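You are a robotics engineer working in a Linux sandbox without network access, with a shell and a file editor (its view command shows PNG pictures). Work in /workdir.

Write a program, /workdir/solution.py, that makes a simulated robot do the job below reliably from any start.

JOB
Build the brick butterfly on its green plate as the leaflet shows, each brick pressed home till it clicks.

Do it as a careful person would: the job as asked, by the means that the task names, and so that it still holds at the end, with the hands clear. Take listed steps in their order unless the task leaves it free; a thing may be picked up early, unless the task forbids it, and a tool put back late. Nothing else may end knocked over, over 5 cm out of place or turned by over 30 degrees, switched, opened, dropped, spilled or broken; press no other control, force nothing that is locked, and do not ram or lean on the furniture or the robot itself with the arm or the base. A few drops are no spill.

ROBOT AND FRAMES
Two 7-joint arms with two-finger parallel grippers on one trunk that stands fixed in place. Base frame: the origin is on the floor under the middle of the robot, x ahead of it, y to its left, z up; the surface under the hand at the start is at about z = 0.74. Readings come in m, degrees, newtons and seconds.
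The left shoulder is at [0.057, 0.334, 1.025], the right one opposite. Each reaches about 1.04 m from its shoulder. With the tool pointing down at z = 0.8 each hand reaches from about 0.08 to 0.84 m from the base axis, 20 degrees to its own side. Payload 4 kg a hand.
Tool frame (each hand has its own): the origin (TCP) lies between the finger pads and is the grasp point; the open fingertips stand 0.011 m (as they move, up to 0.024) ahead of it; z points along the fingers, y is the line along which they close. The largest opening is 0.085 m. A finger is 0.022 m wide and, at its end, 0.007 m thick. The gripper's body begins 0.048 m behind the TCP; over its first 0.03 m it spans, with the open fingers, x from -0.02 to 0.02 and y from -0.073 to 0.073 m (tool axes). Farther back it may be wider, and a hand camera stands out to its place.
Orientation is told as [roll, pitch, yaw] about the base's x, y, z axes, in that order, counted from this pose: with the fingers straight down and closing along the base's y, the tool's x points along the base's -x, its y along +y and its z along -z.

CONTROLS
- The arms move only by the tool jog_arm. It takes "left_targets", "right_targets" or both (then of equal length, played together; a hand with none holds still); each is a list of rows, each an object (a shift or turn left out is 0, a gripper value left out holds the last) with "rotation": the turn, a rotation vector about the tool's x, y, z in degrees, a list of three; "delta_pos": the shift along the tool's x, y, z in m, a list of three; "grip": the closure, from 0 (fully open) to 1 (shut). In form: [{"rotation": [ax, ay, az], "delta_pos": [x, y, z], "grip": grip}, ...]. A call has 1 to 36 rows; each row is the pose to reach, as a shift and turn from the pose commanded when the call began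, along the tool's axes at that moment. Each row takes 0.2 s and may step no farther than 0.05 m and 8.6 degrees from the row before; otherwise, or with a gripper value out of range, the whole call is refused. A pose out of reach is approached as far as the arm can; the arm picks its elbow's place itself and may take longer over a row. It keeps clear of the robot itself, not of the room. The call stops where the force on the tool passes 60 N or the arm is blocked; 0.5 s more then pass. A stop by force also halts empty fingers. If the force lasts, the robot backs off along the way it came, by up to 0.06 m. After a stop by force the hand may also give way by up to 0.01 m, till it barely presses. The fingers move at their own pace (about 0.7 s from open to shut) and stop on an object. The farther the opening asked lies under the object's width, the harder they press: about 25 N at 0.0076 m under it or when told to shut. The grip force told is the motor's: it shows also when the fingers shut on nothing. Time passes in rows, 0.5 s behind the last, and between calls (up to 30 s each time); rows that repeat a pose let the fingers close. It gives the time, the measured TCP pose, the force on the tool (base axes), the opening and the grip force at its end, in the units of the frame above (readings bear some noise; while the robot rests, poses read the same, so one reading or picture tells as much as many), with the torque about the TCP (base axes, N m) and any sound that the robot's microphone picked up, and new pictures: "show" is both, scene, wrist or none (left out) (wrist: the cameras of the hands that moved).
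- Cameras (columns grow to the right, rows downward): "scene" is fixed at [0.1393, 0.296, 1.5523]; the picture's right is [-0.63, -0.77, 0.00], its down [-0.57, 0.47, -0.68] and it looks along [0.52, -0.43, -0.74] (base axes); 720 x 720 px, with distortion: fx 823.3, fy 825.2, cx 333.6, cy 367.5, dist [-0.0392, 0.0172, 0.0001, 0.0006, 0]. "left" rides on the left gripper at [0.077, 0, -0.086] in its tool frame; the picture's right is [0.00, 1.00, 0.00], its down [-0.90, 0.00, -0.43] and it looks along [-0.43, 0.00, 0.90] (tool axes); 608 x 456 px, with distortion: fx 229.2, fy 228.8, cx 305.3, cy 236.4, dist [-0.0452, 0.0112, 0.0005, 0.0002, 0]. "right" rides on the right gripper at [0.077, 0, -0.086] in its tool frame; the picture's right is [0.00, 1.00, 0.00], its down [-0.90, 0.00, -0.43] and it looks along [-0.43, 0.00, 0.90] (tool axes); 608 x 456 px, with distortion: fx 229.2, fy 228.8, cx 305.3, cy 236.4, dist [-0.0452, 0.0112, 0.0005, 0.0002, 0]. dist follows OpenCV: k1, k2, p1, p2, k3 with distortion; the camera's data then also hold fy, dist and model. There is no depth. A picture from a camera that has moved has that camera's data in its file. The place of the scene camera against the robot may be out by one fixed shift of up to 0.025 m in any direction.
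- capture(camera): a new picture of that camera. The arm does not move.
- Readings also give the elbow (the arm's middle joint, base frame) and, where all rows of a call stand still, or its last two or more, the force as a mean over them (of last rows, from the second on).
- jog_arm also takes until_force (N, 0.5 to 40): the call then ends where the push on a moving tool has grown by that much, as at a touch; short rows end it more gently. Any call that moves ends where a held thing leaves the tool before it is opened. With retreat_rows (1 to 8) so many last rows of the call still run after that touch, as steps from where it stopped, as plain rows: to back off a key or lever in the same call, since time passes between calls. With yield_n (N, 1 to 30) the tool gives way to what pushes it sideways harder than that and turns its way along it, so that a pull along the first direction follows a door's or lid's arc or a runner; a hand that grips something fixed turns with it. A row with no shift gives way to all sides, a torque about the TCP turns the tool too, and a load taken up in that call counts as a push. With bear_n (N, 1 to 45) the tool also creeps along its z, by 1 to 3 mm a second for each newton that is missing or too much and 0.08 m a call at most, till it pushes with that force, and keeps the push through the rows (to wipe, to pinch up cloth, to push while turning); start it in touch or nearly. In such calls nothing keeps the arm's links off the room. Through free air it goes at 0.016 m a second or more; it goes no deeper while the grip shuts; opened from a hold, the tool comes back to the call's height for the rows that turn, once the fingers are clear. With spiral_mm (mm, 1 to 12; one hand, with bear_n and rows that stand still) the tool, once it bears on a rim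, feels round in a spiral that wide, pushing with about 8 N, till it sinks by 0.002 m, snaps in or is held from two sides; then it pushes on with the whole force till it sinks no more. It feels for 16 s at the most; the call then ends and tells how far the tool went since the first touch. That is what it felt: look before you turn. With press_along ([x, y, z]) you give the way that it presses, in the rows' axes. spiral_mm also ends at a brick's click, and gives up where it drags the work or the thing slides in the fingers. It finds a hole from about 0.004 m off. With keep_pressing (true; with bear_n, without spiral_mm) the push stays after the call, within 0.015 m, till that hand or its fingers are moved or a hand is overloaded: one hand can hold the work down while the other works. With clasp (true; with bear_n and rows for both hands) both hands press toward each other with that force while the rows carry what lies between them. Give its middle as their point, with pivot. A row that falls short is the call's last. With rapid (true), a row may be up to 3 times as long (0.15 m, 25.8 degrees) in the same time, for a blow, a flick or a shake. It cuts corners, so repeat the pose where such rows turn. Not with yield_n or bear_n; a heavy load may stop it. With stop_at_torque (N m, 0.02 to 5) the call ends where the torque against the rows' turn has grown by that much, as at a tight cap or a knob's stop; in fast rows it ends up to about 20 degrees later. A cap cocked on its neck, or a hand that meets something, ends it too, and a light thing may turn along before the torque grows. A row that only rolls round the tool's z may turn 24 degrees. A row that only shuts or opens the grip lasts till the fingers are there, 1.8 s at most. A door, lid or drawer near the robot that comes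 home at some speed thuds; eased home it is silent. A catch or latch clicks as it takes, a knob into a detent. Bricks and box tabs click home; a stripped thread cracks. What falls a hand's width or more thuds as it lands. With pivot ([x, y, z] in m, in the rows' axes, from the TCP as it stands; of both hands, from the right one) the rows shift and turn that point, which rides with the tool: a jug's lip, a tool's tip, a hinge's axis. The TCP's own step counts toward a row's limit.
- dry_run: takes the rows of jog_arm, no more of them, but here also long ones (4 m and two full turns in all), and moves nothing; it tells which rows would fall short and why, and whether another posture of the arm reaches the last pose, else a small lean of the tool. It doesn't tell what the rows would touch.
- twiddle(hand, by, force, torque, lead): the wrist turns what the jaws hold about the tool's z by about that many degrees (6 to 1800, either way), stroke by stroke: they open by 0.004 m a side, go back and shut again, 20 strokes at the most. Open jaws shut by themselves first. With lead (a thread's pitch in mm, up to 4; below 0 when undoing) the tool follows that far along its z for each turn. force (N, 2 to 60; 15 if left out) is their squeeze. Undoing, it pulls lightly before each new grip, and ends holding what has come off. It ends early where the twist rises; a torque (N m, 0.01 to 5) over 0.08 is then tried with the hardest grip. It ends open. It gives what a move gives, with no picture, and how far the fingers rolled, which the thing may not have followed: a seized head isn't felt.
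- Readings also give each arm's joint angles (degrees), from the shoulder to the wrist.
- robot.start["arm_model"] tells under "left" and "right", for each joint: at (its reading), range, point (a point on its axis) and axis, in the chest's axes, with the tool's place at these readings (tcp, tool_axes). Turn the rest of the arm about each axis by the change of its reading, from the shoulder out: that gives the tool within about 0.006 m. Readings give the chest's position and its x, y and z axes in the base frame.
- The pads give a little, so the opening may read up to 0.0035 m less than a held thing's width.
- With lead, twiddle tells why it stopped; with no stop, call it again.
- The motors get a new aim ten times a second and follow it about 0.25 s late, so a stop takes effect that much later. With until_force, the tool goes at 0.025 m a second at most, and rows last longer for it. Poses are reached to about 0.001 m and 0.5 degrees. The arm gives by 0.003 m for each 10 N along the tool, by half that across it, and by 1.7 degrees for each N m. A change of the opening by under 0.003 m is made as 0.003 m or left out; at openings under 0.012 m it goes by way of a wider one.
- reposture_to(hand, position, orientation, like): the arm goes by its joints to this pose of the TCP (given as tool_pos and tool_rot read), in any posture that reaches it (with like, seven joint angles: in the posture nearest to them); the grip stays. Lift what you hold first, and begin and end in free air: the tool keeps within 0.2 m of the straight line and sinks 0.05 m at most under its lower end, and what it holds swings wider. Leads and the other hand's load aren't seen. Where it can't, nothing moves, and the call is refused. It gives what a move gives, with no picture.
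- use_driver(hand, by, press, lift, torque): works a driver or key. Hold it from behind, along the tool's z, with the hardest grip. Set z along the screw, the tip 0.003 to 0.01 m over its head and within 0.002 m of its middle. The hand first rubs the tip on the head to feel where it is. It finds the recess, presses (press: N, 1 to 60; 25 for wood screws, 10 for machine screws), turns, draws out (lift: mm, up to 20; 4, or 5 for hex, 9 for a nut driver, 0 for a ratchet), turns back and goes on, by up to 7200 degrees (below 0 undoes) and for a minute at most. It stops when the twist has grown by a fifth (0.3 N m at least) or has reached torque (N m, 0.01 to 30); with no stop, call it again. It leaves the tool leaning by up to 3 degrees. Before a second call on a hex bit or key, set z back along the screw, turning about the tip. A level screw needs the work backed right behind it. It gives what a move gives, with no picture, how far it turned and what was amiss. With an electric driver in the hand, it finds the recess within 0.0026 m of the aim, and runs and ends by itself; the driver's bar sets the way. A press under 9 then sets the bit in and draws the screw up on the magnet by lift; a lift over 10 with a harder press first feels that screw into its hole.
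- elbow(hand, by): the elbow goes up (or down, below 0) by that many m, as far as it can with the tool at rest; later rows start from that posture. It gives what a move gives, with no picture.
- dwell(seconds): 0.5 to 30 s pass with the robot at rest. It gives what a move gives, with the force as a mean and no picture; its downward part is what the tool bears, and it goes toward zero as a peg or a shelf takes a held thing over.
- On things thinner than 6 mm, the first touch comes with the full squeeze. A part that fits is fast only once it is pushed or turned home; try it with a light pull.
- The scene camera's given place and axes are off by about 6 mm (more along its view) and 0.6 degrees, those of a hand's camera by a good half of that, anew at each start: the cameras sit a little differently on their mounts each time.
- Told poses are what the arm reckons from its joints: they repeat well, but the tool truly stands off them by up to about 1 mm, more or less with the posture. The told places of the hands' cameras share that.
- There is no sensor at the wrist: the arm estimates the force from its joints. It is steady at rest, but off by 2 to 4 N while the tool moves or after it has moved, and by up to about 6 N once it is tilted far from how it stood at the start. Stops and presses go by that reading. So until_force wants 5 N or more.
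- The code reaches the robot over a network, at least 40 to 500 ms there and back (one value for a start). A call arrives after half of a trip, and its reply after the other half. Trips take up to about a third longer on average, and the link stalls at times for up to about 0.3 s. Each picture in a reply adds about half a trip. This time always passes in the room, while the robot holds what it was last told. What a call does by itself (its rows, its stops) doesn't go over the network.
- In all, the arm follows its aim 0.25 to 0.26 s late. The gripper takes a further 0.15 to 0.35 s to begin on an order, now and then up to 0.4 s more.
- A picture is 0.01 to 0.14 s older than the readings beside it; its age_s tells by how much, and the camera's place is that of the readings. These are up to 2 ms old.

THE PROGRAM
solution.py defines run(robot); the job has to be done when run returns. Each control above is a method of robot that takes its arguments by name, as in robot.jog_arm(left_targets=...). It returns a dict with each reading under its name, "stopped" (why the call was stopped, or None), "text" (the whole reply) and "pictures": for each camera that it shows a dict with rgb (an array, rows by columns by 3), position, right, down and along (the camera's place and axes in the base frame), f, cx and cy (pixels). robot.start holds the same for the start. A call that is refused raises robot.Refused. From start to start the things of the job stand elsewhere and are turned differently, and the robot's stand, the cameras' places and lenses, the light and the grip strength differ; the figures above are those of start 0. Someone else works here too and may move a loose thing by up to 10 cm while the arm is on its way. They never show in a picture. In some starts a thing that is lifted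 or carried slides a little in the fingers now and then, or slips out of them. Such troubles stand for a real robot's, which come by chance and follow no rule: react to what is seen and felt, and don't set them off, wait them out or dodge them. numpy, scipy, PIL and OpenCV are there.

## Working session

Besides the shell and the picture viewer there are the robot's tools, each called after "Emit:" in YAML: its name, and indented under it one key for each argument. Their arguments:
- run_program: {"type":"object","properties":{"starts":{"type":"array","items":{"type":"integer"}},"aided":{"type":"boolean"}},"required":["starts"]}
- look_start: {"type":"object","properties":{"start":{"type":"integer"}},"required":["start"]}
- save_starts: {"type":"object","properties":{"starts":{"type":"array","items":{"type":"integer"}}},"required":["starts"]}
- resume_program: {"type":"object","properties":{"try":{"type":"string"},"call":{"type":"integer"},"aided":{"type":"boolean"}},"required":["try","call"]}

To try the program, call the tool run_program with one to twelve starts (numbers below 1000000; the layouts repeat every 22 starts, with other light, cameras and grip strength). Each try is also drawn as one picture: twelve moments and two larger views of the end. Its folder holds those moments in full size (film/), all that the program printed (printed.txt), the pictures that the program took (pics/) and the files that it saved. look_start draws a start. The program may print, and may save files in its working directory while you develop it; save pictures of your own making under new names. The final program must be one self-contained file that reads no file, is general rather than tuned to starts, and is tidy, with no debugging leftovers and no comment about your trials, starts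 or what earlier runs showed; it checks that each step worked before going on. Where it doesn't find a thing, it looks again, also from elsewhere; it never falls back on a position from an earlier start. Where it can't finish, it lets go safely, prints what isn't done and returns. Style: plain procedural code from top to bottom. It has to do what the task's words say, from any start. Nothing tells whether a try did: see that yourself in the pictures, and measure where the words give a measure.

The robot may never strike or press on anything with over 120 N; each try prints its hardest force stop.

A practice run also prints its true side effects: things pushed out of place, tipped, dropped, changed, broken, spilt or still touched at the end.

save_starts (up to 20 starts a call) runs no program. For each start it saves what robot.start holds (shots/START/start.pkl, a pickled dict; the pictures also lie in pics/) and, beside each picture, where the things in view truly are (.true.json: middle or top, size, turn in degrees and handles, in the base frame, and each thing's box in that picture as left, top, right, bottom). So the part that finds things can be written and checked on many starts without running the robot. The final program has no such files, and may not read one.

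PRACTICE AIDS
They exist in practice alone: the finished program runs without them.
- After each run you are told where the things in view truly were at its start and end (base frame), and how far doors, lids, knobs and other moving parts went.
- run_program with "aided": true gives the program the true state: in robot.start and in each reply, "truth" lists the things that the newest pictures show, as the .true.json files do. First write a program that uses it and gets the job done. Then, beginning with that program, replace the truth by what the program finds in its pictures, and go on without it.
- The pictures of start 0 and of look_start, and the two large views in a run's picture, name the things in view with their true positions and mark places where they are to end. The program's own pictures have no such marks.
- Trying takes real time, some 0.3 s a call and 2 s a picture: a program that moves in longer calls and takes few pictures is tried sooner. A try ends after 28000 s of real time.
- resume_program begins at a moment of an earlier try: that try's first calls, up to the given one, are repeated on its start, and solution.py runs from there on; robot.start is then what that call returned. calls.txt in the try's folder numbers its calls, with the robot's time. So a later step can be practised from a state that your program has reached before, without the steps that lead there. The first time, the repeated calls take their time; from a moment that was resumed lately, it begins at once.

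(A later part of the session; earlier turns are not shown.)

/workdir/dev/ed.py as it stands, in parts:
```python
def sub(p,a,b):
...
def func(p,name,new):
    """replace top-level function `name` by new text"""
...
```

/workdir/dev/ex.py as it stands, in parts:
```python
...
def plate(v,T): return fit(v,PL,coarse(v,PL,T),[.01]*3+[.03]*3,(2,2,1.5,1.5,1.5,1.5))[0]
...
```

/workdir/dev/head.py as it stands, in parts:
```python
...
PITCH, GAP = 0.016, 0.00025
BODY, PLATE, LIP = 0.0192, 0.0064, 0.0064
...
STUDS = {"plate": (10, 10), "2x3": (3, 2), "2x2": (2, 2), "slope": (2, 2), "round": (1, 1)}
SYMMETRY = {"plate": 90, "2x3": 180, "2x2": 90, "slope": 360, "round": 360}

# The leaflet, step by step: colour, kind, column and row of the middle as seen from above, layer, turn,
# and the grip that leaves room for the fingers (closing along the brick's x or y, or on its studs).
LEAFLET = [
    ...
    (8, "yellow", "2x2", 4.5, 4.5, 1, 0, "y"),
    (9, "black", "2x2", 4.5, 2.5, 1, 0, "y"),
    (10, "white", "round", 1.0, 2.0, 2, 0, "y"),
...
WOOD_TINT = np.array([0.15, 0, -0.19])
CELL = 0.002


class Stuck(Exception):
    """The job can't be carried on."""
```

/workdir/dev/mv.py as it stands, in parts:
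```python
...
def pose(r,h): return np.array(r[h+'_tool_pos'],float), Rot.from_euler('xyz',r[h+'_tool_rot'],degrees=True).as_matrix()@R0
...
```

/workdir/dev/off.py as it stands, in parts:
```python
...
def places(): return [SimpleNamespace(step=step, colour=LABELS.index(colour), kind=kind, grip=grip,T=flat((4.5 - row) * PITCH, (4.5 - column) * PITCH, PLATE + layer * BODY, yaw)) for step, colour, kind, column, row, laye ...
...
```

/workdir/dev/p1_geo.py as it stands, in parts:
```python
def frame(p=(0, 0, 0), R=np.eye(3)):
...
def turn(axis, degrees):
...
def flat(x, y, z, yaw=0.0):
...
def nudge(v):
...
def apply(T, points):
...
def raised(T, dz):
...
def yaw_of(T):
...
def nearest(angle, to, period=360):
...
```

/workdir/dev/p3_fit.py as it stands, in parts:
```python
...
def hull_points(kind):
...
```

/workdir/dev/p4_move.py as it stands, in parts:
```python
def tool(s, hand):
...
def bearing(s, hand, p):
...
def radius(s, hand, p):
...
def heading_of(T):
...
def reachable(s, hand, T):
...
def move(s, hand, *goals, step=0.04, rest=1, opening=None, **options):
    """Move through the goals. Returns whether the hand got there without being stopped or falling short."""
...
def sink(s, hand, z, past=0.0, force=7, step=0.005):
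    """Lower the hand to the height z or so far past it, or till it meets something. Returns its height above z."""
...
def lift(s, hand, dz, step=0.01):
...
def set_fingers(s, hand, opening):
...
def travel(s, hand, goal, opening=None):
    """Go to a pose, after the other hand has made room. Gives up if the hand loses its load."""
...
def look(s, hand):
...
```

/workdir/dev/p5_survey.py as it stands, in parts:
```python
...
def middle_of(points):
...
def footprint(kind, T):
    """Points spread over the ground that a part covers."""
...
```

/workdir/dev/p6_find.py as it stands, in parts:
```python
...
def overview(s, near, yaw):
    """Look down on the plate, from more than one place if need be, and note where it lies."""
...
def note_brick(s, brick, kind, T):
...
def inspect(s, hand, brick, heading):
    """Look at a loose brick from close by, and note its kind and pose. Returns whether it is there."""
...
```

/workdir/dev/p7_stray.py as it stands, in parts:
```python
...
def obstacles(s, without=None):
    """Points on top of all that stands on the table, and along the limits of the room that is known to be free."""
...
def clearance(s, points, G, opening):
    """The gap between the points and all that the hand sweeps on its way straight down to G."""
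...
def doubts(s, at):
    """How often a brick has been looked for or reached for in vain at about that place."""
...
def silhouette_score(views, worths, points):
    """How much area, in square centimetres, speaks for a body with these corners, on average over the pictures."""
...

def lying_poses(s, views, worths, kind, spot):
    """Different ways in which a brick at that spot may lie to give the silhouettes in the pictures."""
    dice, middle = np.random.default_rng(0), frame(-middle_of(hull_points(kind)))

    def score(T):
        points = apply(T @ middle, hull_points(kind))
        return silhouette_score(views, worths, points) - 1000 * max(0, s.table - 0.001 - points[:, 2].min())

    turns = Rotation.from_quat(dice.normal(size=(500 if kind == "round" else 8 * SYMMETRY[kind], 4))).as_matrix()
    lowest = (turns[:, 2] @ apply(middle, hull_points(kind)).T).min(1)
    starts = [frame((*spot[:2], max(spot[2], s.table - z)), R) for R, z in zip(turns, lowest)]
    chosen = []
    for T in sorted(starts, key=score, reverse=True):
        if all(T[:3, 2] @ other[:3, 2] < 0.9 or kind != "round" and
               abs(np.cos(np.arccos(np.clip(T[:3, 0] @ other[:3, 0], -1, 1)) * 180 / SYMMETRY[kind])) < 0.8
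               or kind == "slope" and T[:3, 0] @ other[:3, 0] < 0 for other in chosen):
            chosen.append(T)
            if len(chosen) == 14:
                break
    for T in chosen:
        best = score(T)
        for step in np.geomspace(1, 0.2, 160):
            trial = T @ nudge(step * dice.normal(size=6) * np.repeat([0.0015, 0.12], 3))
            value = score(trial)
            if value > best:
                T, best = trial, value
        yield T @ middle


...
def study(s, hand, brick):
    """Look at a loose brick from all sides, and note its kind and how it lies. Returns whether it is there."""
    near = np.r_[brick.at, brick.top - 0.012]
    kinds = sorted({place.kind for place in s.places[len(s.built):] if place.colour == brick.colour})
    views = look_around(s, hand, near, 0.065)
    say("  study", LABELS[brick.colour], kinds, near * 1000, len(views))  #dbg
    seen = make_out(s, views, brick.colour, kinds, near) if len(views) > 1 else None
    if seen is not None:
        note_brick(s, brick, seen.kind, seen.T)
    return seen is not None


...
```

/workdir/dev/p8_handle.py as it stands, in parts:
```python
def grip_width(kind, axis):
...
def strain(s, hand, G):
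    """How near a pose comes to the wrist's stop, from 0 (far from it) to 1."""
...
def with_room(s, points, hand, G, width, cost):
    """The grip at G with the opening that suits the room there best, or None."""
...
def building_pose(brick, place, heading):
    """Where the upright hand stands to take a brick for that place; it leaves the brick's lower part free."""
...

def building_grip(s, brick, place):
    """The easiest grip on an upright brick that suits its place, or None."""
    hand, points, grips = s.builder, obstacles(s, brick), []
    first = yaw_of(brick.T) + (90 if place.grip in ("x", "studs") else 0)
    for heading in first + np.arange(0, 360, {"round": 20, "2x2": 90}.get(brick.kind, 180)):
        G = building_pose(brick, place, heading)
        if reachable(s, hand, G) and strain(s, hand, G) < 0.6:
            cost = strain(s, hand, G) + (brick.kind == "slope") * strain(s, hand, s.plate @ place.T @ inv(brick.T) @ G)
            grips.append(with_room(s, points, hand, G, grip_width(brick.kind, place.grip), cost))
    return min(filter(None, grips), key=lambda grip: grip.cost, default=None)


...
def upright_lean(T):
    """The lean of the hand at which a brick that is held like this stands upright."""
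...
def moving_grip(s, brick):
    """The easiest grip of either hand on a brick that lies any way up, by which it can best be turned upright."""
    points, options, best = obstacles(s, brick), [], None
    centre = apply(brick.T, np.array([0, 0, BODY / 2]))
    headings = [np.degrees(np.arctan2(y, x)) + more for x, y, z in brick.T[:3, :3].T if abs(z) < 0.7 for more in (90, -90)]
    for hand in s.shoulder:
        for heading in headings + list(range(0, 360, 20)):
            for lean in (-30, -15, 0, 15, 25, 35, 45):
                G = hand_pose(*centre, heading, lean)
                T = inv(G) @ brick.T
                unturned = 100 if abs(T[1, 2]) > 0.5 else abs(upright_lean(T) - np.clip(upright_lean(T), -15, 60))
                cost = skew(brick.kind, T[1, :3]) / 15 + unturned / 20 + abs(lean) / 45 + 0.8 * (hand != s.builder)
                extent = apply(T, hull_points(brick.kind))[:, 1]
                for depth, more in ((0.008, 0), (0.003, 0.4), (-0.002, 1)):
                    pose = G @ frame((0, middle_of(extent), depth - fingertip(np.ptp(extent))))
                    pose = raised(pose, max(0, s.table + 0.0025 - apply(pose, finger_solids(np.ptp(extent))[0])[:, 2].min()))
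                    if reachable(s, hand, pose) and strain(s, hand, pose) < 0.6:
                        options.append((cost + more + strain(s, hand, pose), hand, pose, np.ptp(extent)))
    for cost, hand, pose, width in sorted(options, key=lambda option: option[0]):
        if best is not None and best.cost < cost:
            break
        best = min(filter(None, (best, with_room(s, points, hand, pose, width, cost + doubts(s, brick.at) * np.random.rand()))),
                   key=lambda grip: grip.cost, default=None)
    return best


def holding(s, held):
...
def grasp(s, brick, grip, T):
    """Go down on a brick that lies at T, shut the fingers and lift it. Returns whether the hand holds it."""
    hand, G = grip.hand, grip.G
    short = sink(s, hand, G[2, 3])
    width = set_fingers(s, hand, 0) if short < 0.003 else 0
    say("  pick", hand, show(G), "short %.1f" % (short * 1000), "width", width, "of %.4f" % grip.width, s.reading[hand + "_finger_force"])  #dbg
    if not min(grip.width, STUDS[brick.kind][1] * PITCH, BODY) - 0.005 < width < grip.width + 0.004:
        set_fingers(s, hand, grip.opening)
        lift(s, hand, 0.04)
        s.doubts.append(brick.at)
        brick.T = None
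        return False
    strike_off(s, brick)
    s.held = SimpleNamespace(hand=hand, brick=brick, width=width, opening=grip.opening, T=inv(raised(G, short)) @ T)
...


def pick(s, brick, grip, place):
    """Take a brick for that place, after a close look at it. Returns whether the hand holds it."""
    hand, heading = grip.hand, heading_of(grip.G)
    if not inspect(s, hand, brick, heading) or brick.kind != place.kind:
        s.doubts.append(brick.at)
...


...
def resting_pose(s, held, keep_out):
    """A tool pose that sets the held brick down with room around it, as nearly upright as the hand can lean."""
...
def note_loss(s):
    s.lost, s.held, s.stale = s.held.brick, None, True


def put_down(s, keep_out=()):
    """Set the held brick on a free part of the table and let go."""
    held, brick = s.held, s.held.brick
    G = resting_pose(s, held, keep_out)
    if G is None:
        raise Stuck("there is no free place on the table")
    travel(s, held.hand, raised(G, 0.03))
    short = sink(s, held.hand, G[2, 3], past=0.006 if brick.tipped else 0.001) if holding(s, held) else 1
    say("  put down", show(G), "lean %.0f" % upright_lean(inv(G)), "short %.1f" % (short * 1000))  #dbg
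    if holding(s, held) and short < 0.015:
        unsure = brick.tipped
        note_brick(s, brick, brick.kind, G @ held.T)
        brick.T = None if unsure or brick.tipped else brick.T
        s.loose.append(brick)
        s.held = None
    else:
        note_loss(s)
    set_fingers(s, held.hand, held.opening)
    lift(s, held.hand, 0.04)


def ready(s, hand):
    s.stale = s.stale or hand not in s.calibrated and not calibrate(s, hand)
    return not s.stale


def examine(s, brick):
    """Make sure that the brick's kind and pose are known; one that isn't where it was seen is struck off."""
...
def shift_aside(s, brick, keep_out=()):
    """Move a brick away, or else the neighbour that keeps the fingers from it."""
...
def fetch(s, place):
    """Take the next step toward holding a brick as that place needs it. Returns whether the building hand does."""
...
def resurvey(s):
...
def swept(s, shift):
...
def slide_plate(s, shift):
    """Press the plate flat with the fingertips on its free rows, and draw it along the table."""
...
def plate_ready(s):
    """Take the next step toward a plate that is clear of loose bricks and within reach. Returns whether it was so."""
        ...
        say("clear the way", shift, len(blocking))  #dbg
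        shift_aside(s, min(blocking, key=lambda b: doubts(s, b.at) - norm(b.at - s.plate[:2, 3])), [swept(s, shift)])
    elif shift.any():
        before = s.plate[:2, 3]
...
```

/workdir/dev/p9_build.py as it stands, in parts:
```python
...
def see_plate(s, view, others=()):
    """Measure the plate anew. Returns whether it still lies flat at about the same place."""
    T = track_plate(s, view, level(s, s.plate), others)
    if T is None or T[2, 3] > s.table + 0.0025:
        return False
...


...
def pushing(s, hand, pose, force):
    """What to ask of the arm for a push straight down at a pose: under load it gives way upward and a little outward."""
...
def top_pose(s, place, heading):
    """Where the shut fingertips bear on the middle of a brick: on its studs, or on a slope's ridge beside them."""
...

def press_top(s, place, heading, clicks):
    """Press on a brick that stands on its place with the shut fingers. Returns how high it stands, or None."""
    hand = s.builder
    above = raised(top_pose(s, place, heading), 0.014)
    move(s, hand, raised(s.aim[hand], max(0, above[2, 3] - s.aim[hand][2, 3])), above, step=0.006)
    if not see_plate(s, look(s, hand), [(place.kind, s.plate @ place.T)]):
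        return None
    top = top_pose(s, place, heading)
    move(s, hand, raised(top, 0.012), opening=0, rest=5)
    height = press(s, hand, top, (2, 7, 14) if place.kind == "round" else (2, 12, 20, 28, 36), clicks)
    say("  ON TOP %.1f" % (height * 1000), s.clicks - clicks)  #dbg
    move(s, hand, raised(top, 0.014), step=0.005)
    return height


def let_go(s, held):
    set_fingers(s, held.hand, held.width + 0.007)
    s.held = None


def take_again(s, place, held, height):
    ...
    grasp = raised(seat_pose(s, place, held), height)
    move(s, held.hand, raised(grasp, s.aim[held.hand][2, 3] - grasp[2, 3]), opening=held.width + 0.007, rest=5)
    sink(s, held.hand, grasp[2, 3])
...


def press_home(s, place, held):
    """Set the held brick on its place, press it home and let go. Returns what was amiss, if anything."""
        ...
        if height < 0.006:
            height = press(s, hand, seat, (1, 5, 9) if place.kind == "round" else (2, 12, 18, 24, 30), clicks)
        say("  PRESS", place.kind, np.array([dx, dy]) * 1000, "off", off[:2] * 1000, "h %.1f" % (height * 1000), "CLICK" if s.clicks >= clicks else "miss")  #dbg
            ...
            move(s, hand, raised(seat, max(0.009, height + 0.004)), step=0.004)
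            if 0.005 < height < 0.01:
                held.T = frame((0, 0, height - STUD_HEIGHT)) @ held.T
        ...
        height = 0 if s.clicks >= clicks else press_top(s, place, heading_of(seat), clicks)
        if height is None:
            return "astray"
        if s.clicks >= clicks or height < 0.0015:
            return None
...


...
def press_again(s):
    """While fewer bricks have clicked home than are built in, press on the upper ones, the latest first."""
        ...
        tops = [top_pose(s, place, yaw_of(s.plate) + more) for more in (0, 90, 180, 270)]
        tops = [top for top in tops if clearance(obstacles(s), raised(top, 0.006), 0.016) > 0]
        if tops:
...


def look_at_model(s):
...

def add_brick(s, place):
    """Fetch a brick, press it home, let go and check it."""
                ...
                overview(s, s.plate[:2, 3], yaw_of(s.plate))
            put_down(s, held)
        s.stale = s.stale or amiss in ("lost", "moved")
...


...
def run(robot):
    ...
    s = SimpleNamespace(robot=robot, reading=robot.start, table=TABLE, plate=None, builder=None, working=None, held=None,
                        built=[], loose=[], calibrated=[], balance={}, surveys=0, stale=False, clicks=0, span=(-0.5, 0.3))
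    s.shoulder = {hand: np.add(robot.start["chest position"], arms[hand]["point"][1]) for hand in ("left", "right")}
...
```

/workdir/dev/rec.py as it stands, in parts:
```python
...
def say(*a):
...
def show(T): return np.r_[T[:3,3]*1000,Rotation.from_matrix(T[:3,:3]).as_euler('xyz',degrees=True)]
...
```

```bash
cd /workdir/dev && python - <<'E'
from ed import *
sub('head.py','"round": 360}','"round": 20}\nPUSHES = {"2x3": (2, 18, 24, 30, 36), "2x2": (2, 12, 18, 24, 30), "slope": (2, 12, 18, 24, 30), "round": (1, 5, 9, 13)}')
sub('head.py','(9, "black", "2x2", 4.5, 2.5, 1, 0, "y")','(9, "black", "2x2", 4.5, 2.5, 1, 0, "high")')
sub('head.py',"(closing along the brick's x or y, or on its studs).","(closing along the brick's x or y, along y high up, or on its studs).")
sub('head.py','CELL = 0.002\n','CELL = 0.002\nDICE = np.random.default_rng(0)\n')
func('p7_stray.py','lying_poses','''
def lying_poses(s, views, worths, kind, spot):
    """Different ways in which a brick at that spot may lie to give the silhouettes in the pictures."""
    middle = frame(-middle_of(hull_points(kind)))
    hull = apply(middle, hull_points(kind))

    def score(T):
        points = apply(T, hull)
        return silhouette_score(views, worths, points) - 1000 * max(0, s.table - 0.001 - points[:, 2].min())

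    turns = Rotation.from_quat(DICE.normal(size=(300 + 7 * SYMMETRY[kind], 4))).as_matrix()
    starts = [frame((*spot[:2], max(spot[2], s.table - (hull @ R[2]).min())), R) for R in turns]
    tried = []
    for T in sorted(starts, key=score, reverse=True):
        if len(tried) >= 14 * 360 / SYMMETRY[kind]:
            break
        if all(np.vdot(T[:3, :3], R) < 1 + 2 * np.cos(np.radians(35)) for R in tried):
            tried += [(T @ turn("z", yaw))[:3, :3] for yaw in range(0, 360, SYMMETRY[kind])]
            best = score(T)
            for step in np.geomspace(1, 0.2, 160):
                trial = T @ nudge(step * DICE.normal(size=6) * np.repeat([0.0015, 0.12], 3))
                value = score(trial)
                if value > best:
                    T, best = trial, value
            yield T @ middle
''')
sub('p7_stray.py','''    kinds = sorted({place.kind for place in s.places[len(s.built):] if place.colour == brick.colour})''','''    kinds = sorted({brick.kind or place.kind for place in s.places[len(s.built):] if place.colour == brick.colour})''')
sub('p8_handle.py','np.random.rand()','DICE.random()')
sub('p8_handle.py','''    if not min(grip.width, STUDS[brick.kind][1] * PITCH, BODY) - 0.005 < width < grip.width + 0.004:''','''    if not grip.width / 2 < width < grip.width + 0.004:''')
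func('p8_handle.py','building_grip','''
def building_grip(s, brick, place, about=None):
    """The easiest grip on an upright brick that suits its place, at about that heading if one is given; or None."""
    hand, points, grips = s.builder, obstacles(s, brick), []
    first = yaw_of(brick.T) + (90 if place.grip in ("x", "studs") else 0)
    for heading in first + np.arange(0, 360, min(180, SYMMETRY[brick.kind])):
        G = building_pose(brick, place, heading)
        if reachable(s, hand, G) and strain(s, hand, G) < 0.6 and (about is None or abs(nearest(heading - about, 0)) < 12):
            cost = strain(s, hand, G) + (brick.kind == "slope") * strain(s, hand, s.plate @ place.T @ inv(brick.T) @ G)
            grips.append(with_room(s, points, hand, G, grip_width(brick.kind, place.grip), cost))
    return min(filter(None, grips), key=lambda grip: grip.cost, default=None)
''')
func('p8_handle.py','pick','''
def pick(s, brick, place, heading):
    """Take a brick for that place, after a close look at it from that side. Returns whether the hand holds it."""
    hand = s.builder
    if not inspect(s, hand, brick, heading):
        brick.T = None
    grip = building_grip(s, brick, place, heading) if brick.T is not None and brick.kind == place.kind else None
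    if grip is None:
        s.doubts.append(brick.at)
        return False
    G = grip.G
    move(s, hand, raised(G, max(0.03, s.aim[hand][2, 3] - G[2, 3])), raised(G, 0.024), opening=grip.opening, rest=4)
    return grasp(s, brick, grip, flat(*brick.T[:3, 3], heading_of(G)) if brick.kind == "round" else brick.T)
''')
sub('p8_handle.py','pick(s, brick, grip, place)\n\n\ndef resurvey','pick(s, brick, place, heading_of(grip.G))\n\n\ndef resurvey')
func('p8_handle.py','put_down','''
def put_down(s, keep_out=()):
    """Set the held brick on a free part of the table and let go."""
    held, brick, hand = s.held, s.held.brick, s.held.hand
    for _ in range(4):
        G = resting_pose(s, held, keep_out)
        if G is None:
            break
        travel(s, hand, raised(G, 0.03))
        short = sink(s, hand, G[2, 3], past=0.006 if brick.tipped else 0.001) if holding(s, held) else 0
        say("  put down", show(G), "lean %.0f" % upright_lean(inv(G)), "short %.1f" % (short * 1000))  #dbg
        if not holding(s, held):
            return note_loss(s)
        if short < 0.012:
            was_tipped = brick.tipped
            note_brick(s, brick, brick.kind, raised(s.aim[hand], G[2, 3] - s.aim[hand][2, 3]) @ held.T)
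            brick.T = None if was_tipped or brick.tipped else brick.T
            s.loose.append(brick)
            set_fingers(s, hand, held.opening)
            s.held = None
            return lift(s, hand, 0.04)
        lift(s, hand, 0.02)
        keep_out, s.stale = [*keep_out, footprint("2x3", G @ held.T)], True
    raise Stuck("there is no free place on the table")
''')
sub('p8_handle.py','''    s.lost, s.held, s.stale = s.held.brick, None, True''','''    lift(s, s.held.hand, 0.03)
    s.lost, s.held, s.stale = s.held.brick, None, True''')
sub('p8_handle.py','''        shift_aside(s, min(blocking, key=lambda b: doubts(s, b.at) - norm(b.at - s.plate[:2, 3])), [swept(s, shift)])
''','''        brick = min(blocking, key=lambda b: doubts(s, b.at) - norm(b.at - s.plate[:2, 3]))
        if brick.T is None:
            examine(s, brick)
        else:
            shift_aside(s, brick, [swept(s, shift)])
''')
# --- building
func('p9_build.py','press','''
def press(s, hand, pose, kind, clicks):
    """Press down at a pose, harder and harder till so many bricks are home, then ease off along the same line.
    A held brick that doesn't begin to sink is off its studs, and isn't forced. Returns the height reached."""
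    for stage, force in enumerate(PUSHES[kind]):
        unstopped = move(s, hand, pushing(s, hand, raised(pose, 0.003), force + 5), step=0.002, rest=2, until_force=40)
        height = tool(s, hand)[2, 3] - pose[2, 3]
        F = apply(turn("z", -bearing(s, hand, pose[:3, 3])), np.array(s.reading[hand + "_ft_force"]))  #dbg
        say("    stage", force, "h %.1f" % (height * 1000), "F", F.round(1), "xy", (tool(s, hand) - pose)[:2, 3] * 1000, "r %.2f" % radius(s, hand, pose[:3, 3]), s.clicks - clicks)  #dbg
        highest = 0.0027 if s.held is not None and stage >= 2 else 0.006
        if s.clicks >= clicks or not unstopped or not -0.0015 < height < highest:
            break
    if unstopped:
        move(s, hand, raised(pose, height), step=0.003, until_force=40)
    return height
''')
func('p9_build.py','press_top','''
def press_top(s, place, heading, clicks):
    """Press on a brick that stands on its place with the shut fingers. Returns how high above its seat it stands."""
    hand = s.builder
    above = raised(top_pose(s, place, heading), 0.014)
    move(s, hand, raised(s.aim[hand], max(0, above[2, 3] - s.aim[hand][2, 3])), above, step=0.006)
    see_plate(s, look(s, hand), [(place.kind, s.plate @ place.T)])
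    top = top_pose(s, place, heading)
    move(s, hand, raised(top, 0.012), opening=0, rest=5)
    height = press(s, hand, top, place.kind, clicks)
    say("  ON TOP %.1f" % (height * 1000), s.clicks - clicks)  #dbg
    move(s, hand, raised(top, 0.014), step=0.005)
    return height
''')
sub('p9_build.py','''    set_fingers(s, held.hand, held.width + 0.007)
    s.held = None''','''    """Open the fingers only so far that their backs keep clear of the neighbouring bricks."""
    set_fingers(s, held.hand, held.width + 0.004)
    s.held = None''')
sub('p9_build.py','opening=held.width + 0.007, rest=5)','opening=held.width + 0.005, rest=5)')
sub('p9_build.py','''press(s, hand, seat, (1, 5, 9) if place.kind == "round" else (2, 12, 18, 24, 30), clicks)''','''press(s, hand, seat, place.kind, clicks)''')
sub('p9_build.py','''            if 0.005 < height < 0.01:''','''            if 0.0045 < height < 0.01:''')
sub('p9_build.py','''        if height is None:
            return "astray"
''','')
sub('p9_build.py','clearance(obstacles(s), raised','clearance(s, obstacles(s), raised')
sub('p9_build.py','''    if T is None or T[2, 3] > s.table + 0.0025:''','''    if T is None or T[2, 3] > max(s.table + 0.0005, s.plate[2, 3]) + 0.0013:''')
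func('p9_build.py','add_brick','''
def set_brick(s, place):
    """Build the held brick in and check it, or else put it back on the table. Returns whether it is built in."""
    shortfall, before = len(s.built) - s.clicks, s.plate[:2, 3]
    amiss = press_home(s, place, s.held)
    say("result", amiss)  #dbg
    if amiss is None:
        s.built.append(place)
        look_at_model(s)
        if len(s.built) - s.clicks > shortfall:
            press_again(s)
    elif amiss == "lost":
        note_loss(s)
    else:
        lift(s, s.builder, 0.03)
        if amiss == "moved":
            overview(s, before, yaw_of(s.plate))
            s.stale = True
        put_down(s)
        if amiss == "moved" and norm(s.plate[:2, 3] - before) < 0.01:
            slide_plate(s, np.zeros(2))
    return amiss is None


def add_brick(s, place):
    for _ in range(60):
        if s.stale:
            resurvey(s)
        elif plate_ready(s) and fetch(s, place) and set_brick(s, place):
            return
    raise Stuck("a brick couldn't be picked up or didn't go home")
''')
sub('p9_build.py','''built=[], loose=[], calibrated=[], balance={},''','''lost=None, built=[], loose=[], doubts=[], calibrated=[], balance={},
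                       ''')
E
python build.py; grep -h "  plate" ../runs/020_start{0,23,24,27,28}/out.txt | awk '{gsub(/[][]/," "); print $6}' | sort -n | awk '{a[NR]=$1} END{print a[1],a[int(NR*.01)+1],a[int(NR*.1)],a[int(NR*.5)],a[int(NR*.9)],a[int(NR*.99)],a[NR]}'; grep -h touch ../runs/020_*/out.txt; cat t5.py
```

```text
1576 lines
735.74 736.42 739.33 740.22 740.63 745.91 746.53
[28 t70] touch 0.00039999999999995595
[28 t58] touch 0.0
[28 t60] touch -0.00019999999999997797
[28 t60] touch -0.00019999999999997797
[28 t67] touch -0.0009000000000000119
[28 t57] touch 0.00019999999999997797
[28 t69] touch -0.000500000000000056
[28 t70] touch -0.0010999999999999899
from off import *
import re,sys
for run in sys.argv[1:]:
    sh=shots(run)
    for l in open(f'/workdir/runs/{run}/out.txt'):
        m=re.match(r'\[(\d+) t\d+\]\s+identify (\w+) \| (\w+) \[(.*?)\] sc \S+ cov (\S+) sh (\S+)',l)
        if not m: continue
        s,v=load(sh[int(m[1])]);col=LABELS.index(m[2]);p=np.array(m[4].split(),float)
        b=min((b for b in s.loose if b.colour==col),key=lambda b:norm(b.at-p[:2]/1000))
        LOUD[0]=False
        r=identify(s,v,col,b.at)
        if r is None or r.kind!=m[3] or norm(r.T[:2,3]*1000-p[:2])>.5 or r.share<.85: print(m[1],m[2],m[3],p,m[6],'->',r and (r.kind,show(r.T)[[0,1,5]].round(1),round(r.share,2),round(r.cover*1e4,1),r.studs.round()))
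```

```bash
cd /workdir; ls; ls dev; wc -l dev/*.py
```

```text
dev
dev_bak_019
pics
runs
shots
solution.py
start0
v
build.py
c1.py
c2.py
data.py
ed.py
ex.py
geo.py
head.py
heldstat.py
leaf.py
mv.py
off.py
p1_geo.py
p2_see.py
p3_fit.py
p4_move.py
p5_survey.py
p6_find.py
p7_stray.py
p8_handle.py
p9_build.py
pstat.py
rec.py
sounds.py
sumry.py
t1.py
t2.py
t3.py
t4.py
t5.py
vis0.py
x1.py
x2.py
    26 dev/build.py
    27 dev/c1.py
    23 dev/c2.py
     8 dev/data.py
     9 dev/ed.py
    69 dev/ex.py
    12 dev/geo.py
    67 dev/head.py
    15 dev/heldstat.py
    20 dev/leaf.py
    24 dev/mv.py
    43 dev/off.py
    41 dev/p1_geo.py
    94 dev/p2_see.py
   139 dev/p3_fit.py
   141 dev/p4_move.py
    76 dev/p5_survey.py
   242 dev/p6_find.py
   158 dev/p7_stray.py
   290 dev/p8_handle.py
   281 dev/p9_build.py
    19 dev/pstat.py
    27 dev/rec.py
    10 dev/sounds.py
     8 dev/sumry.py
    29 dev/t1.py
    28 dev/t2.py
     6 dev/t3.py
    16 dev/t4.py
    12 dev/t5.py
    93 dev/vis0.py
    19 dev/x1.py
    26 dev/x2.py
  2098 total
```

```bash
cd /workdir/dev; cat head.py p1_geo.py p2_see.py p3_fit.py
```

```text
"""Builds the brick butterfly of the leaflet on its green plate."""
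from functools import lru_cache
from types import SimpleNamespace

import cv2
import numpy as np
from numpy.linalg import inv, norm
from scipy import ndimage
from scipy.optimize import least_squares
from scipy.spatial import ConvexHull, cKDTree
from scipy.spatial.transform import Rotation
from scipy.stats import theilslopes

# Bricks, in metres. A brick's frame lies in the middle of its underside; a slope falls toward its +x.
PITCH, GAP = 0.016, 0.00025
BODY, PLATE, LIP = 0.0192, 0.0064, 0.0064
STUD_HEIGHT, STUD_RADIUS, HOLE_RADIUS = 0.004, 0.0046, 0.0029
STUDS = {"plate": (10, 10), "2x3": (3, 2), "2x2": (2, 2), "slope": (2, 2), "round": (1, 1)}
SYMMETRY = {"plate": 90, "2x3": 180, "2x2": 90, "slope": 360, "round": 20}
PUSHES = {"2x3": (2, 18, 24, 30, 36), "2x2": (2, 12, 18, 24, 30), "slope": (2, 12, 18, 24, 30), "round": (1, 5, 9, 13)}

# The leaflet, step by step: colour, kind, column and row of the middle as seen from above, layer, turn,
# and the grip that leaves room for the fingers (closing along the brick's x or y, along y high up, or on its studs).
LEAFLET = [
    (2, "black", "2x3", 4.5, 3.0, 0, 0, "y"),
    (2, "black", "2x3", 4.5, 6.0, 0, 0, "y"),
    (3, "purple", "2x3", 2.0, 3.5, 0, 90, "y"),
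    (3, "purple", "2x3", 7.0, 3.5, 0, 90, "y"),
    (4, "orange", "2x2", 2.5, 6.5, 0, 90, "y"),
    (4, "orange", "2x2", 6.5, 6.5, 0, 90, "y"),
    (5, "purple", "2x3", 1.0, 1.5, 0, 90, "x"),
    (5, "purple", "2x3", 8.0, 1.5, 0, 90, "x"),
    (6, "orange", "slope", 2.5, 6.5, 1, 90, "y"),
    (6, "orange", "slope", 6.5, 6.5, 1, -90, "y"),
    (7, "pink", "2x2", 1.5, 2.5, 1, 0, "y"),
    (7, "pink", "2x2", 7.5, 2.5, 1, 0, "y"),
    (8, "black", "slope", 4.5, 6.5, 1, 180, "studs"),
    (8, "yellow", "2x2", 4.5, 4.5, 1, 0, "y"),
    (9, "black", "2x2", 4.5, 2.5, 1, 0, "high"),
    (10, "white", "round", 1.0, 2.0, 2, 0, "y"),
    (10, "white", "round", 8.0, 2.0, 2, 0, "y"),
    (11, "black", "slope", 4.5, 2.5, 2, 180, "y"),
    (12, "red", "round", 4.0, 2.0, 3, 90, "y"),
    (12, "red", "round", 5.0, 2.0, 3, 90, "y"),
]

# Offsets in millimetres at which a brick is tried, one after the other.
SEARCH = [(0, 0), (0, 0), (0.6, 0), (-0.6, 0), (0, 0.6), (0, -0.6), (0.8, 0.8), (-0.8, -0.8), (0.8, -0.8), (-0.8, 0.8)]

# Robot and room.
TABLE = 0.74
FULL_OPENING = 0.085
FINGER_HALF_WIDTH = 0.011
REACH = 0.70
WRIST = 0.31
GIVE = 0.00063  # how far the arm gives for each newton of a downward push

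# Pixel labels.
LABELS = ["hidden", "wood", "grey", "edge", "black", "white", "green", "purple", "pink", "red", "orange", "yellow"]
HIDDEN, WOOD, GREY, EDGE, BLACK, WHITE, GREEN, PURPLE, PINK, RED, ORANGE, YELLOW = range(len(LABELS))
WOOD_TINT = np.array([0.15, 0, -0.19])
CELL = 0.002
DICE = np.random.default_rng(0)


class Stuck(Exception):
    """The job can't be carried on."""
def frame(p=(0, 0, 0), R=np.eye(3)):
    T = np.eye(4)
    T[:3, :3], T[:3, 3] = R, p
    return T


def turn(axis, degrees):
    return frame(R=Rotation.from_euler(axis, degrees, degrees=True).as_matrix())


def flat(x, y, z, yaw=0.0):
    return frame((x, y, z)) @ turn("z", yaw)


def nudge(v):
    return frame(v[:3], Rotation.from_rotvec(v[3:]).as_matrix())


def six(T):
    return np.r_[T[:3, 3], Rotation.from_matrix(T[:3, :3]).as_rotvec()]


def apply(T, points):
    return points @ T[:3, :3].T + T[:3, 3]


def raised(T, dz):
    return frame((0, 0, dz)) @ T


def yaw_of(T):
    return np.degrees(np.arctan2(T[1, 0], T[0, 0]))


def nearest(angle, to, period=360):
    return angle + period * round((to - angle) / period)


def hand_pose(x, y, z, heading, lean=0.0):
    """Tool pose with its camera toward `heading` and its fingers leaning that way from straight down."""
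    return flat(x, y, z, heading) @ turn("x", 180) @ turn("y", lean)
def fingertip(opening):
    """How far the fingertips stand ahead of the TCP."""
    return np.interp(opening, [0.017, 0.032, 0.049, 0.068, 0.085], [0.024, 0.0233, 0.021, 0.017, 0.011])


def finger_solids(opening):
    """Corners of the pads, of the links behind them and of the palm, in the tool frame."""
    y, tip = opening / 2, fingertip(opening)
    pad = [(FINGER_HALF_WIDTH, y, y + thick, tip - back) for thick, back in ((0.007, 0), (0.0135, 0.011), (0.019, 0.04))]
    link = [(0.0135, y, y + 0.028, tip - 0.039), (0.02, y / 2 + 0.002, 0.075, -0.045)]
    palm = [(0.02, 0, 0.075, -0.045), (0.04, 0, 0.075, -0.075)]
    return [np.array([(a * x, side * b, z) for x, inner, outer, z in part for a in (-1, 1) for b in (inner, outer)])
            for part in (pad, link, palm) for side in (-1, 1)]


def project(view, points):
    c = (points - view.T[:3, 3]) @ view.T[:3, :3]
    z = np.maximum(c[..., 2], 1e-3)
    x, y = c[..., 0] / z, c[..., 1] / z
    k1, k2, p1, p2, k3 = view.dist
    r2 = np.minimum(x * x + y * y, 6)
    gain = 1 + r2 * (k1 + r2 * (k2 + r2 * k3))
    u = x * gain + 2 * p1 * x * y + p2 * (r2 + 2 * x * x)
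    v = y * gain + 2 * p2 * x * y + p1 * (r2 + 2 * y * y)
    return np.stack([u, v], -1) * view.focal + view.centre


def sample(image, uv):
    flat_uv = uv.reshape(-1, 2).astype(np.float32)
    grid = np.vstack([flat_uv, np.zeros((256 - len(flat_uv) % 256, 2), np.float32)]).reshape(-1, 256, 2)
    values = cv2.remap(image, grid, None, cv2.INTER_CUBIC, borderMode=cv2.BORDER_REPLICATE)
    return values.reshape(-1, 3)[:len(flat_uv)].reshape(uv.shape[:-1] + (3,))


def label_at(view, points):
    u, v = np.moveaxis(np.round(project(view, points)).astype(int), -1, 0)
    return view.labels[np.clip(v, 0, view.labels.shape[0] - 1), np.clip(u, 0, view.labels.shape[1] - 1)]


def outline(view, points):
    """Mask of the pixels that the convex hull of the points covers."""
    hull = cv2.convexHull(np.round(np.clip(project(view, points), -2000, 2000) * 16).astype(np.int32))
    return cv2.fillConvexPoly(np.zeros(view.image.shape[:2], np.uint8), hull, 1, cv2.LINE_8, 4) > 0


def floor_grid(xs, ys, z):
    x, y = np.meshgrid(xs, ys, indexing="ij")
    return np.dstack([x, y, np.full_like(x, z)])


def label_pixels(image, hidden, balance):
    """Name each pixel's colour. Hue is taken in linear light, where glare doesn't change it, and brightness is
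    measured against the wood nearby."""
    smooth = (cv2.GaussianBlur(image, (0, 0), 0.9) + 8) * balance
    r, g, b = np.moveaxis(smooth ** 2.2, -1, 0)
    hue = np.degrees(np.arctan2(np.sqrt(3) * (g - b), 2 * r - g - b))
    vivid = np.log(smooth.max(-1) / smooth.min(-1))
    light = np.log(smooth).mean(-1)
    woodlike = (hue > 5) & (hue < 55) & (vivid > 0.13) & (vivid < 0.62) & ~hidden
    weight = woodlike + 1e-6
    for _ in range(2):
        wood = cv2.GaussianBlur(light * weight, (0, 0), 25) / cv2.GaussianBlur(weight, (0, 0), 25)
        weight = (woodlike & (light > wood - 0.35)) + 1e-6
    light -= wood
    labels = np.where(woodlike, WOOD, GREY).astype(np.uint8)
    labels[np.hypot(*np.gradient(light)) > 0.04] = EDGE
    labels[(light < np.where(woodlike, np.where(vivid < 0.22, -0.55, -0.85), -0.25)) & (vivid < 0.4)] = BLACK
    labels[woodlike & (image.max(-1) > 245) & (light > 0.15)] = GREY
    labels[(light > 0.38) & (vivid < 0.3)] = WHITE
    labels[(hue > 19) & (hue < 50) & ((vivid > 0.65) | (vivid > 0.38) & (light > 0.4))] = YELLOW
    for label, low, high, least in ((GREEN, 105, 160, 0.2), (PURPLE, -118, -80, 0.3), (PINK, -45, -8, 0.25),
                                    (RED, -8, 5, 0.6), (ORANGE, 5, 19, 0.48)):
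        labels[(hue > low) & (hue <= high) & (vivid > least)] = label
    labels[hidden] = HIDDEN
    return labels


def make_view(s, hand, picture):
    axes = Rotation.from_matrix(np.array([picture["right"], picture["down"], picture["along"]]).T).as_matrix()
    view = SimpleNamespace(T=frame(picture["position"], axes) @ s.mount[hand], tool=tool(s, hand),
                           calibrated=hand in s.calibrated,
                           focal=np.array([picture["f"], picture["fy"]]), dist=picture["dist"],
                           centre=np.array([picture["cx"], picture["cy"]]),
                           image=cv2.GaussianBlur(picture["rgb"].astype(np.float32), (0, 0), 0.6))
    fingers = [outline(view, apply(view.tool, part)) for part in finger_solids(s.reading[hand + "_width"])]
    hidden = ndimage.binary_dilation(np.any(fingers, 0), iterations=3 if view.calibrated else 12)
    hidden[:2], hidden[-2:], hidden[:, :2], hidden[:, -2:] = True, True, True, True
    if hand not in s.balance:
        x, y = view.T[:2, 3]
        below = floor_grid(x + np.arange(0, 0.2, 0.004), y + np.arange(-0.2, 0.2, 0.004), s.table).reshape(-1, 3)
        colours = np.log(sample(view.image, project(view, below)).clip(0) + 8)
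        s.balance[hand] = np.exp(WOOD_TINT - np.median(colours - colours[:, 1:2], 0))
    view.labels = label_pixels(view.image, hidden, s.balance[hand])
    return view
def corners(kind):
    """Corners of a part's body, without its studs."""
    a, b = (n * PITCH / 2 - GAP for n in STUDS[kind])
    top = PLATE if kind == "plate" else BODY
    if kind == "round":
        return np.array([(a * np.cos(t), a * np.sin(t), z) for t in np.arange(16) * np.pi / 8 for z in (0, top)])
    side = [(-a, 0), (a, 0), (a, LIP), (0, top), (-a, top)] if kind == "slope" else [(-a, 0), (a, 0), (a, top), (-a, top)]
    return np.array([(x, y, z) for x, z in side for y in (-b, b)])


def stud_tops(kind):
    nx, ny = STUDS[kind]
    top = (PLATE if kind == "plate" else BODY) + STUD_HEIGHT
    return np.array([((i - (nx - 1) / 2) * PITCH, (j - (ny - 1) / 2) * PITCH, top)
                     for i in range(1 if kind == "slope" else nx) for j in range(ny)])


def circle(radius, count):
    t = np.arange(count) * 2 * np.pi / count
    return radius * np.c_[np.cos(t), np.sin(t), 0 * t]


@lru_cache(None)
def hull_points(kind):
    points = np.vstack([corners(kind)] + [top + circle(STUD_RADIUS, 8) for top in stud_tops(kind)])
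    return points[ConvexHull(points).vertices]


@lru_cache(None)
def faces(kind):
    return np.unique(ConvexHull(corners(kind)).equations.round(6), axis=0)


@lru_cache(None)
def edges(kind):
    """Short pieces of the edges that a picture may show: four points each, their direction, the normals of the
    faces that meet there, and whether it is the rim of a stud, which is brighter than what lies beside it."""
    pieces, planes, points = [], faces(kind), corners(kind)
    touching = np.abs(points @ planes[:, :3].T + planes[:, 3]) < 1e-5
    for i, j in zip(*np.triu_indices(len(planes), 1)):
        ends = points[touching[:, i] & touching[:, j]]
        if len(ends) == 2:
            length = norm(ends[1] - ends[0])
            along, count = (ends[1] - ends[0]) / length, 4 * max(1, round(length / 0.006))
            margin = min(0.0008, length / 8)
            line = ends[0] + np.outer(margin + (np.arange(count) + 0.5) / count * (length - 2 * margin), along)
            pieces += [(p, [along] * 4, (planes[i, :3], planes[j, :3]), False) for p in line.reshape(-1, 4, 3)]
    for top in stud_tops(kind):
        for arc in circle(1, 24).reshape(6, 4, 3):
            for radius, way in ((HOLE_RADIUS, 1), (STUD_RADIUS, -1)):
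                pieces.append((top + radius * arc, way * np.cross([0, 0, 1], arc), [(0, 0, 1)] * 2, True))
    return [np.array(column) for column in zip(*pieces)]


def unobstructed(view, points, parts):
    """Which points the camera sees past the fingers and past the parts, a list of (kind, pose)."""
    seen = label_at(view, points) != HIDDEN
    for kind, T in parts:
        planes, back = faces(kind), inv(T)
        start, eye = apply(back, points), apply(back, view.T[:3, 3])
        height = start @ planes[:, :3].T + planes[:, 3] + 0.0003
        rate = (eye - start) @ planes[:, :3].T + 1e-12
        enter = np.where(rate < 0, -height / rate, 0).max(1).clip(0)
        leave = np.where(rate > 0, -height / rate, 1).min(1).clip(None, 1)
        seen &= enter >= leave
    return seen


def visible_edges(view, parts, T, others=()):
    """The outline and stud rims that the camera sees of parts given in the frame T."""
    found = []
    for kind, local in parts:
        points, along, normals, rim = edges(kind)
        sight = apply(inv(T @ local), view.T[:3, 3]) - points.mean(1)
        facing = np.einsum("nk,njk->nj", sight / norm(sight, axis=1, keepdims=True), normals)
        keep = np.where(rim, facing[:, 0] > 0.2, facing[:, 0] * facing[:, 1] < 0)
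        found.append((apply(local, points[keep]), along[keep] @ local[:3, :3].T, rim[keep]))
    points, along, rim = (np.concatenate(column) for column in zip(*found))
    keep = unobstructed(view, apply(T, points.mean(1)), [(kind, T @ local) for kind, local in parts] + list(others))
    return points[keep], along[keep], rim[keep]


def across(view, model, T):
    """Where the edge points lie in the picture, and the directions across the edges there."""
    uv = project(view, apply(T, model[0]))
    along = project(view, apply(T, model[0] + 1e-4 * model[1])) - uv
    return uv, along[..., ::-1] * [-1, 1] / (norm(along, axis=-1, keepdims=True) + 1e-9)


def contrast(step, rim):
    return np.where(rim, step.sum(-1) / np.sqrt(3), norm(step, axis=-1))


def edge_contrast(view, model, T):
    uv, normal = across(view, model, T)
    return contrast((sample(view.image, uv + 0.8 * normal) - sample(view.image, uv - 0.8 * normal)).mean(1), model[2])


def edge_score(view, model, T):
    return np.tanh(edge_contrast(view, model, T) / 25).sum()


def best_of(view, model, poses):
    return max(poses, key=lambda T: edge_score(view, model, T))


def edge_offsets(view, model, uv, normal, span):
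    """How far each piece of edge lies from where the picture shows it, and how clear it is there."""
    steps = np.arange(-span - 1, span + 1.01, 0.5)
    profile = sample(view.image, uv[:, :, None] + normal[:, :, None] * steps[:, None]).mean(1)
    response = contrast(profile[:, 2:] - profile[:, :-2], model[2][:, None])
    before, middle, after, steps = response[:, :-2], response[:, 1:-1], response[:, 2:], steps[2:-2]
    peaks = np.where((middle >= before) & (middle > after), middle.clip(0), 0)
    k = np.arange(len(uv)), np.argmax(peaks * np.exp(-0.5 * (steps / span) ** 2), 1)
    offset = steps[k[1]] + 0.25 * (before[k] - after[k]) / np.minimum(before[k] - 2 * middle[k] + after[k], -1e-6)
    return np.where(peaks[k] > 0, offset, 0), peaks[k]


def fit(sights, start, sigma):
    """Refine a pose on the edges of one or more pictures, given as (view, edges); sigma tells how far it may
    plausibly lie from the start, in its own frame. Also returns the share of the edges that match."""
    x, sigma = np.zeros(6), np.array(sigma)
    sights = [(view, model) for view, model in sights if len(model[0]) >= 10]
    if not sights:
        return start, 0.0
    for span in (2.5, 2, 1.5, 1.5, 1.5, 1.5):
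        rows = []
        for view, model in sights:
            uv, normal = across(view, model, start @ nudge(x))
            shifts = [((project(view, apply(start @ nudge(x + e), model[0])) - uv) * normal).sum(-1).mean(1) / 1e-5
                      for e in np.eye(6) * 1e-5]
            rows.append((*edge_offsets(view, model, uv, normal, span), np.stack(shifts, 1)))
        offset, strength, J = (np.concatenate(column) for column in zip(*rows))
        trust, dx = strength ** 2 / (strength ** 2 + np.median(strength) ** 2 + 1) / 0.4 ** 2, np.zeros(6)
        for _ in range(6):
            weight = trust / (1 + (3 * (offset - J @ dx) / span) ** 2) ** 2
            dx = np.linalg.solve(J.T @ (J * weight[:, None]) + np.diag(sigma ** -2), J.T @ (weight * offset) - x / sigma ** 2)
        x = x + dx
    return start @ nudge(x), np.mean((np.abs(offset - J @ dx) < 0.7) & (strength > 2))
```

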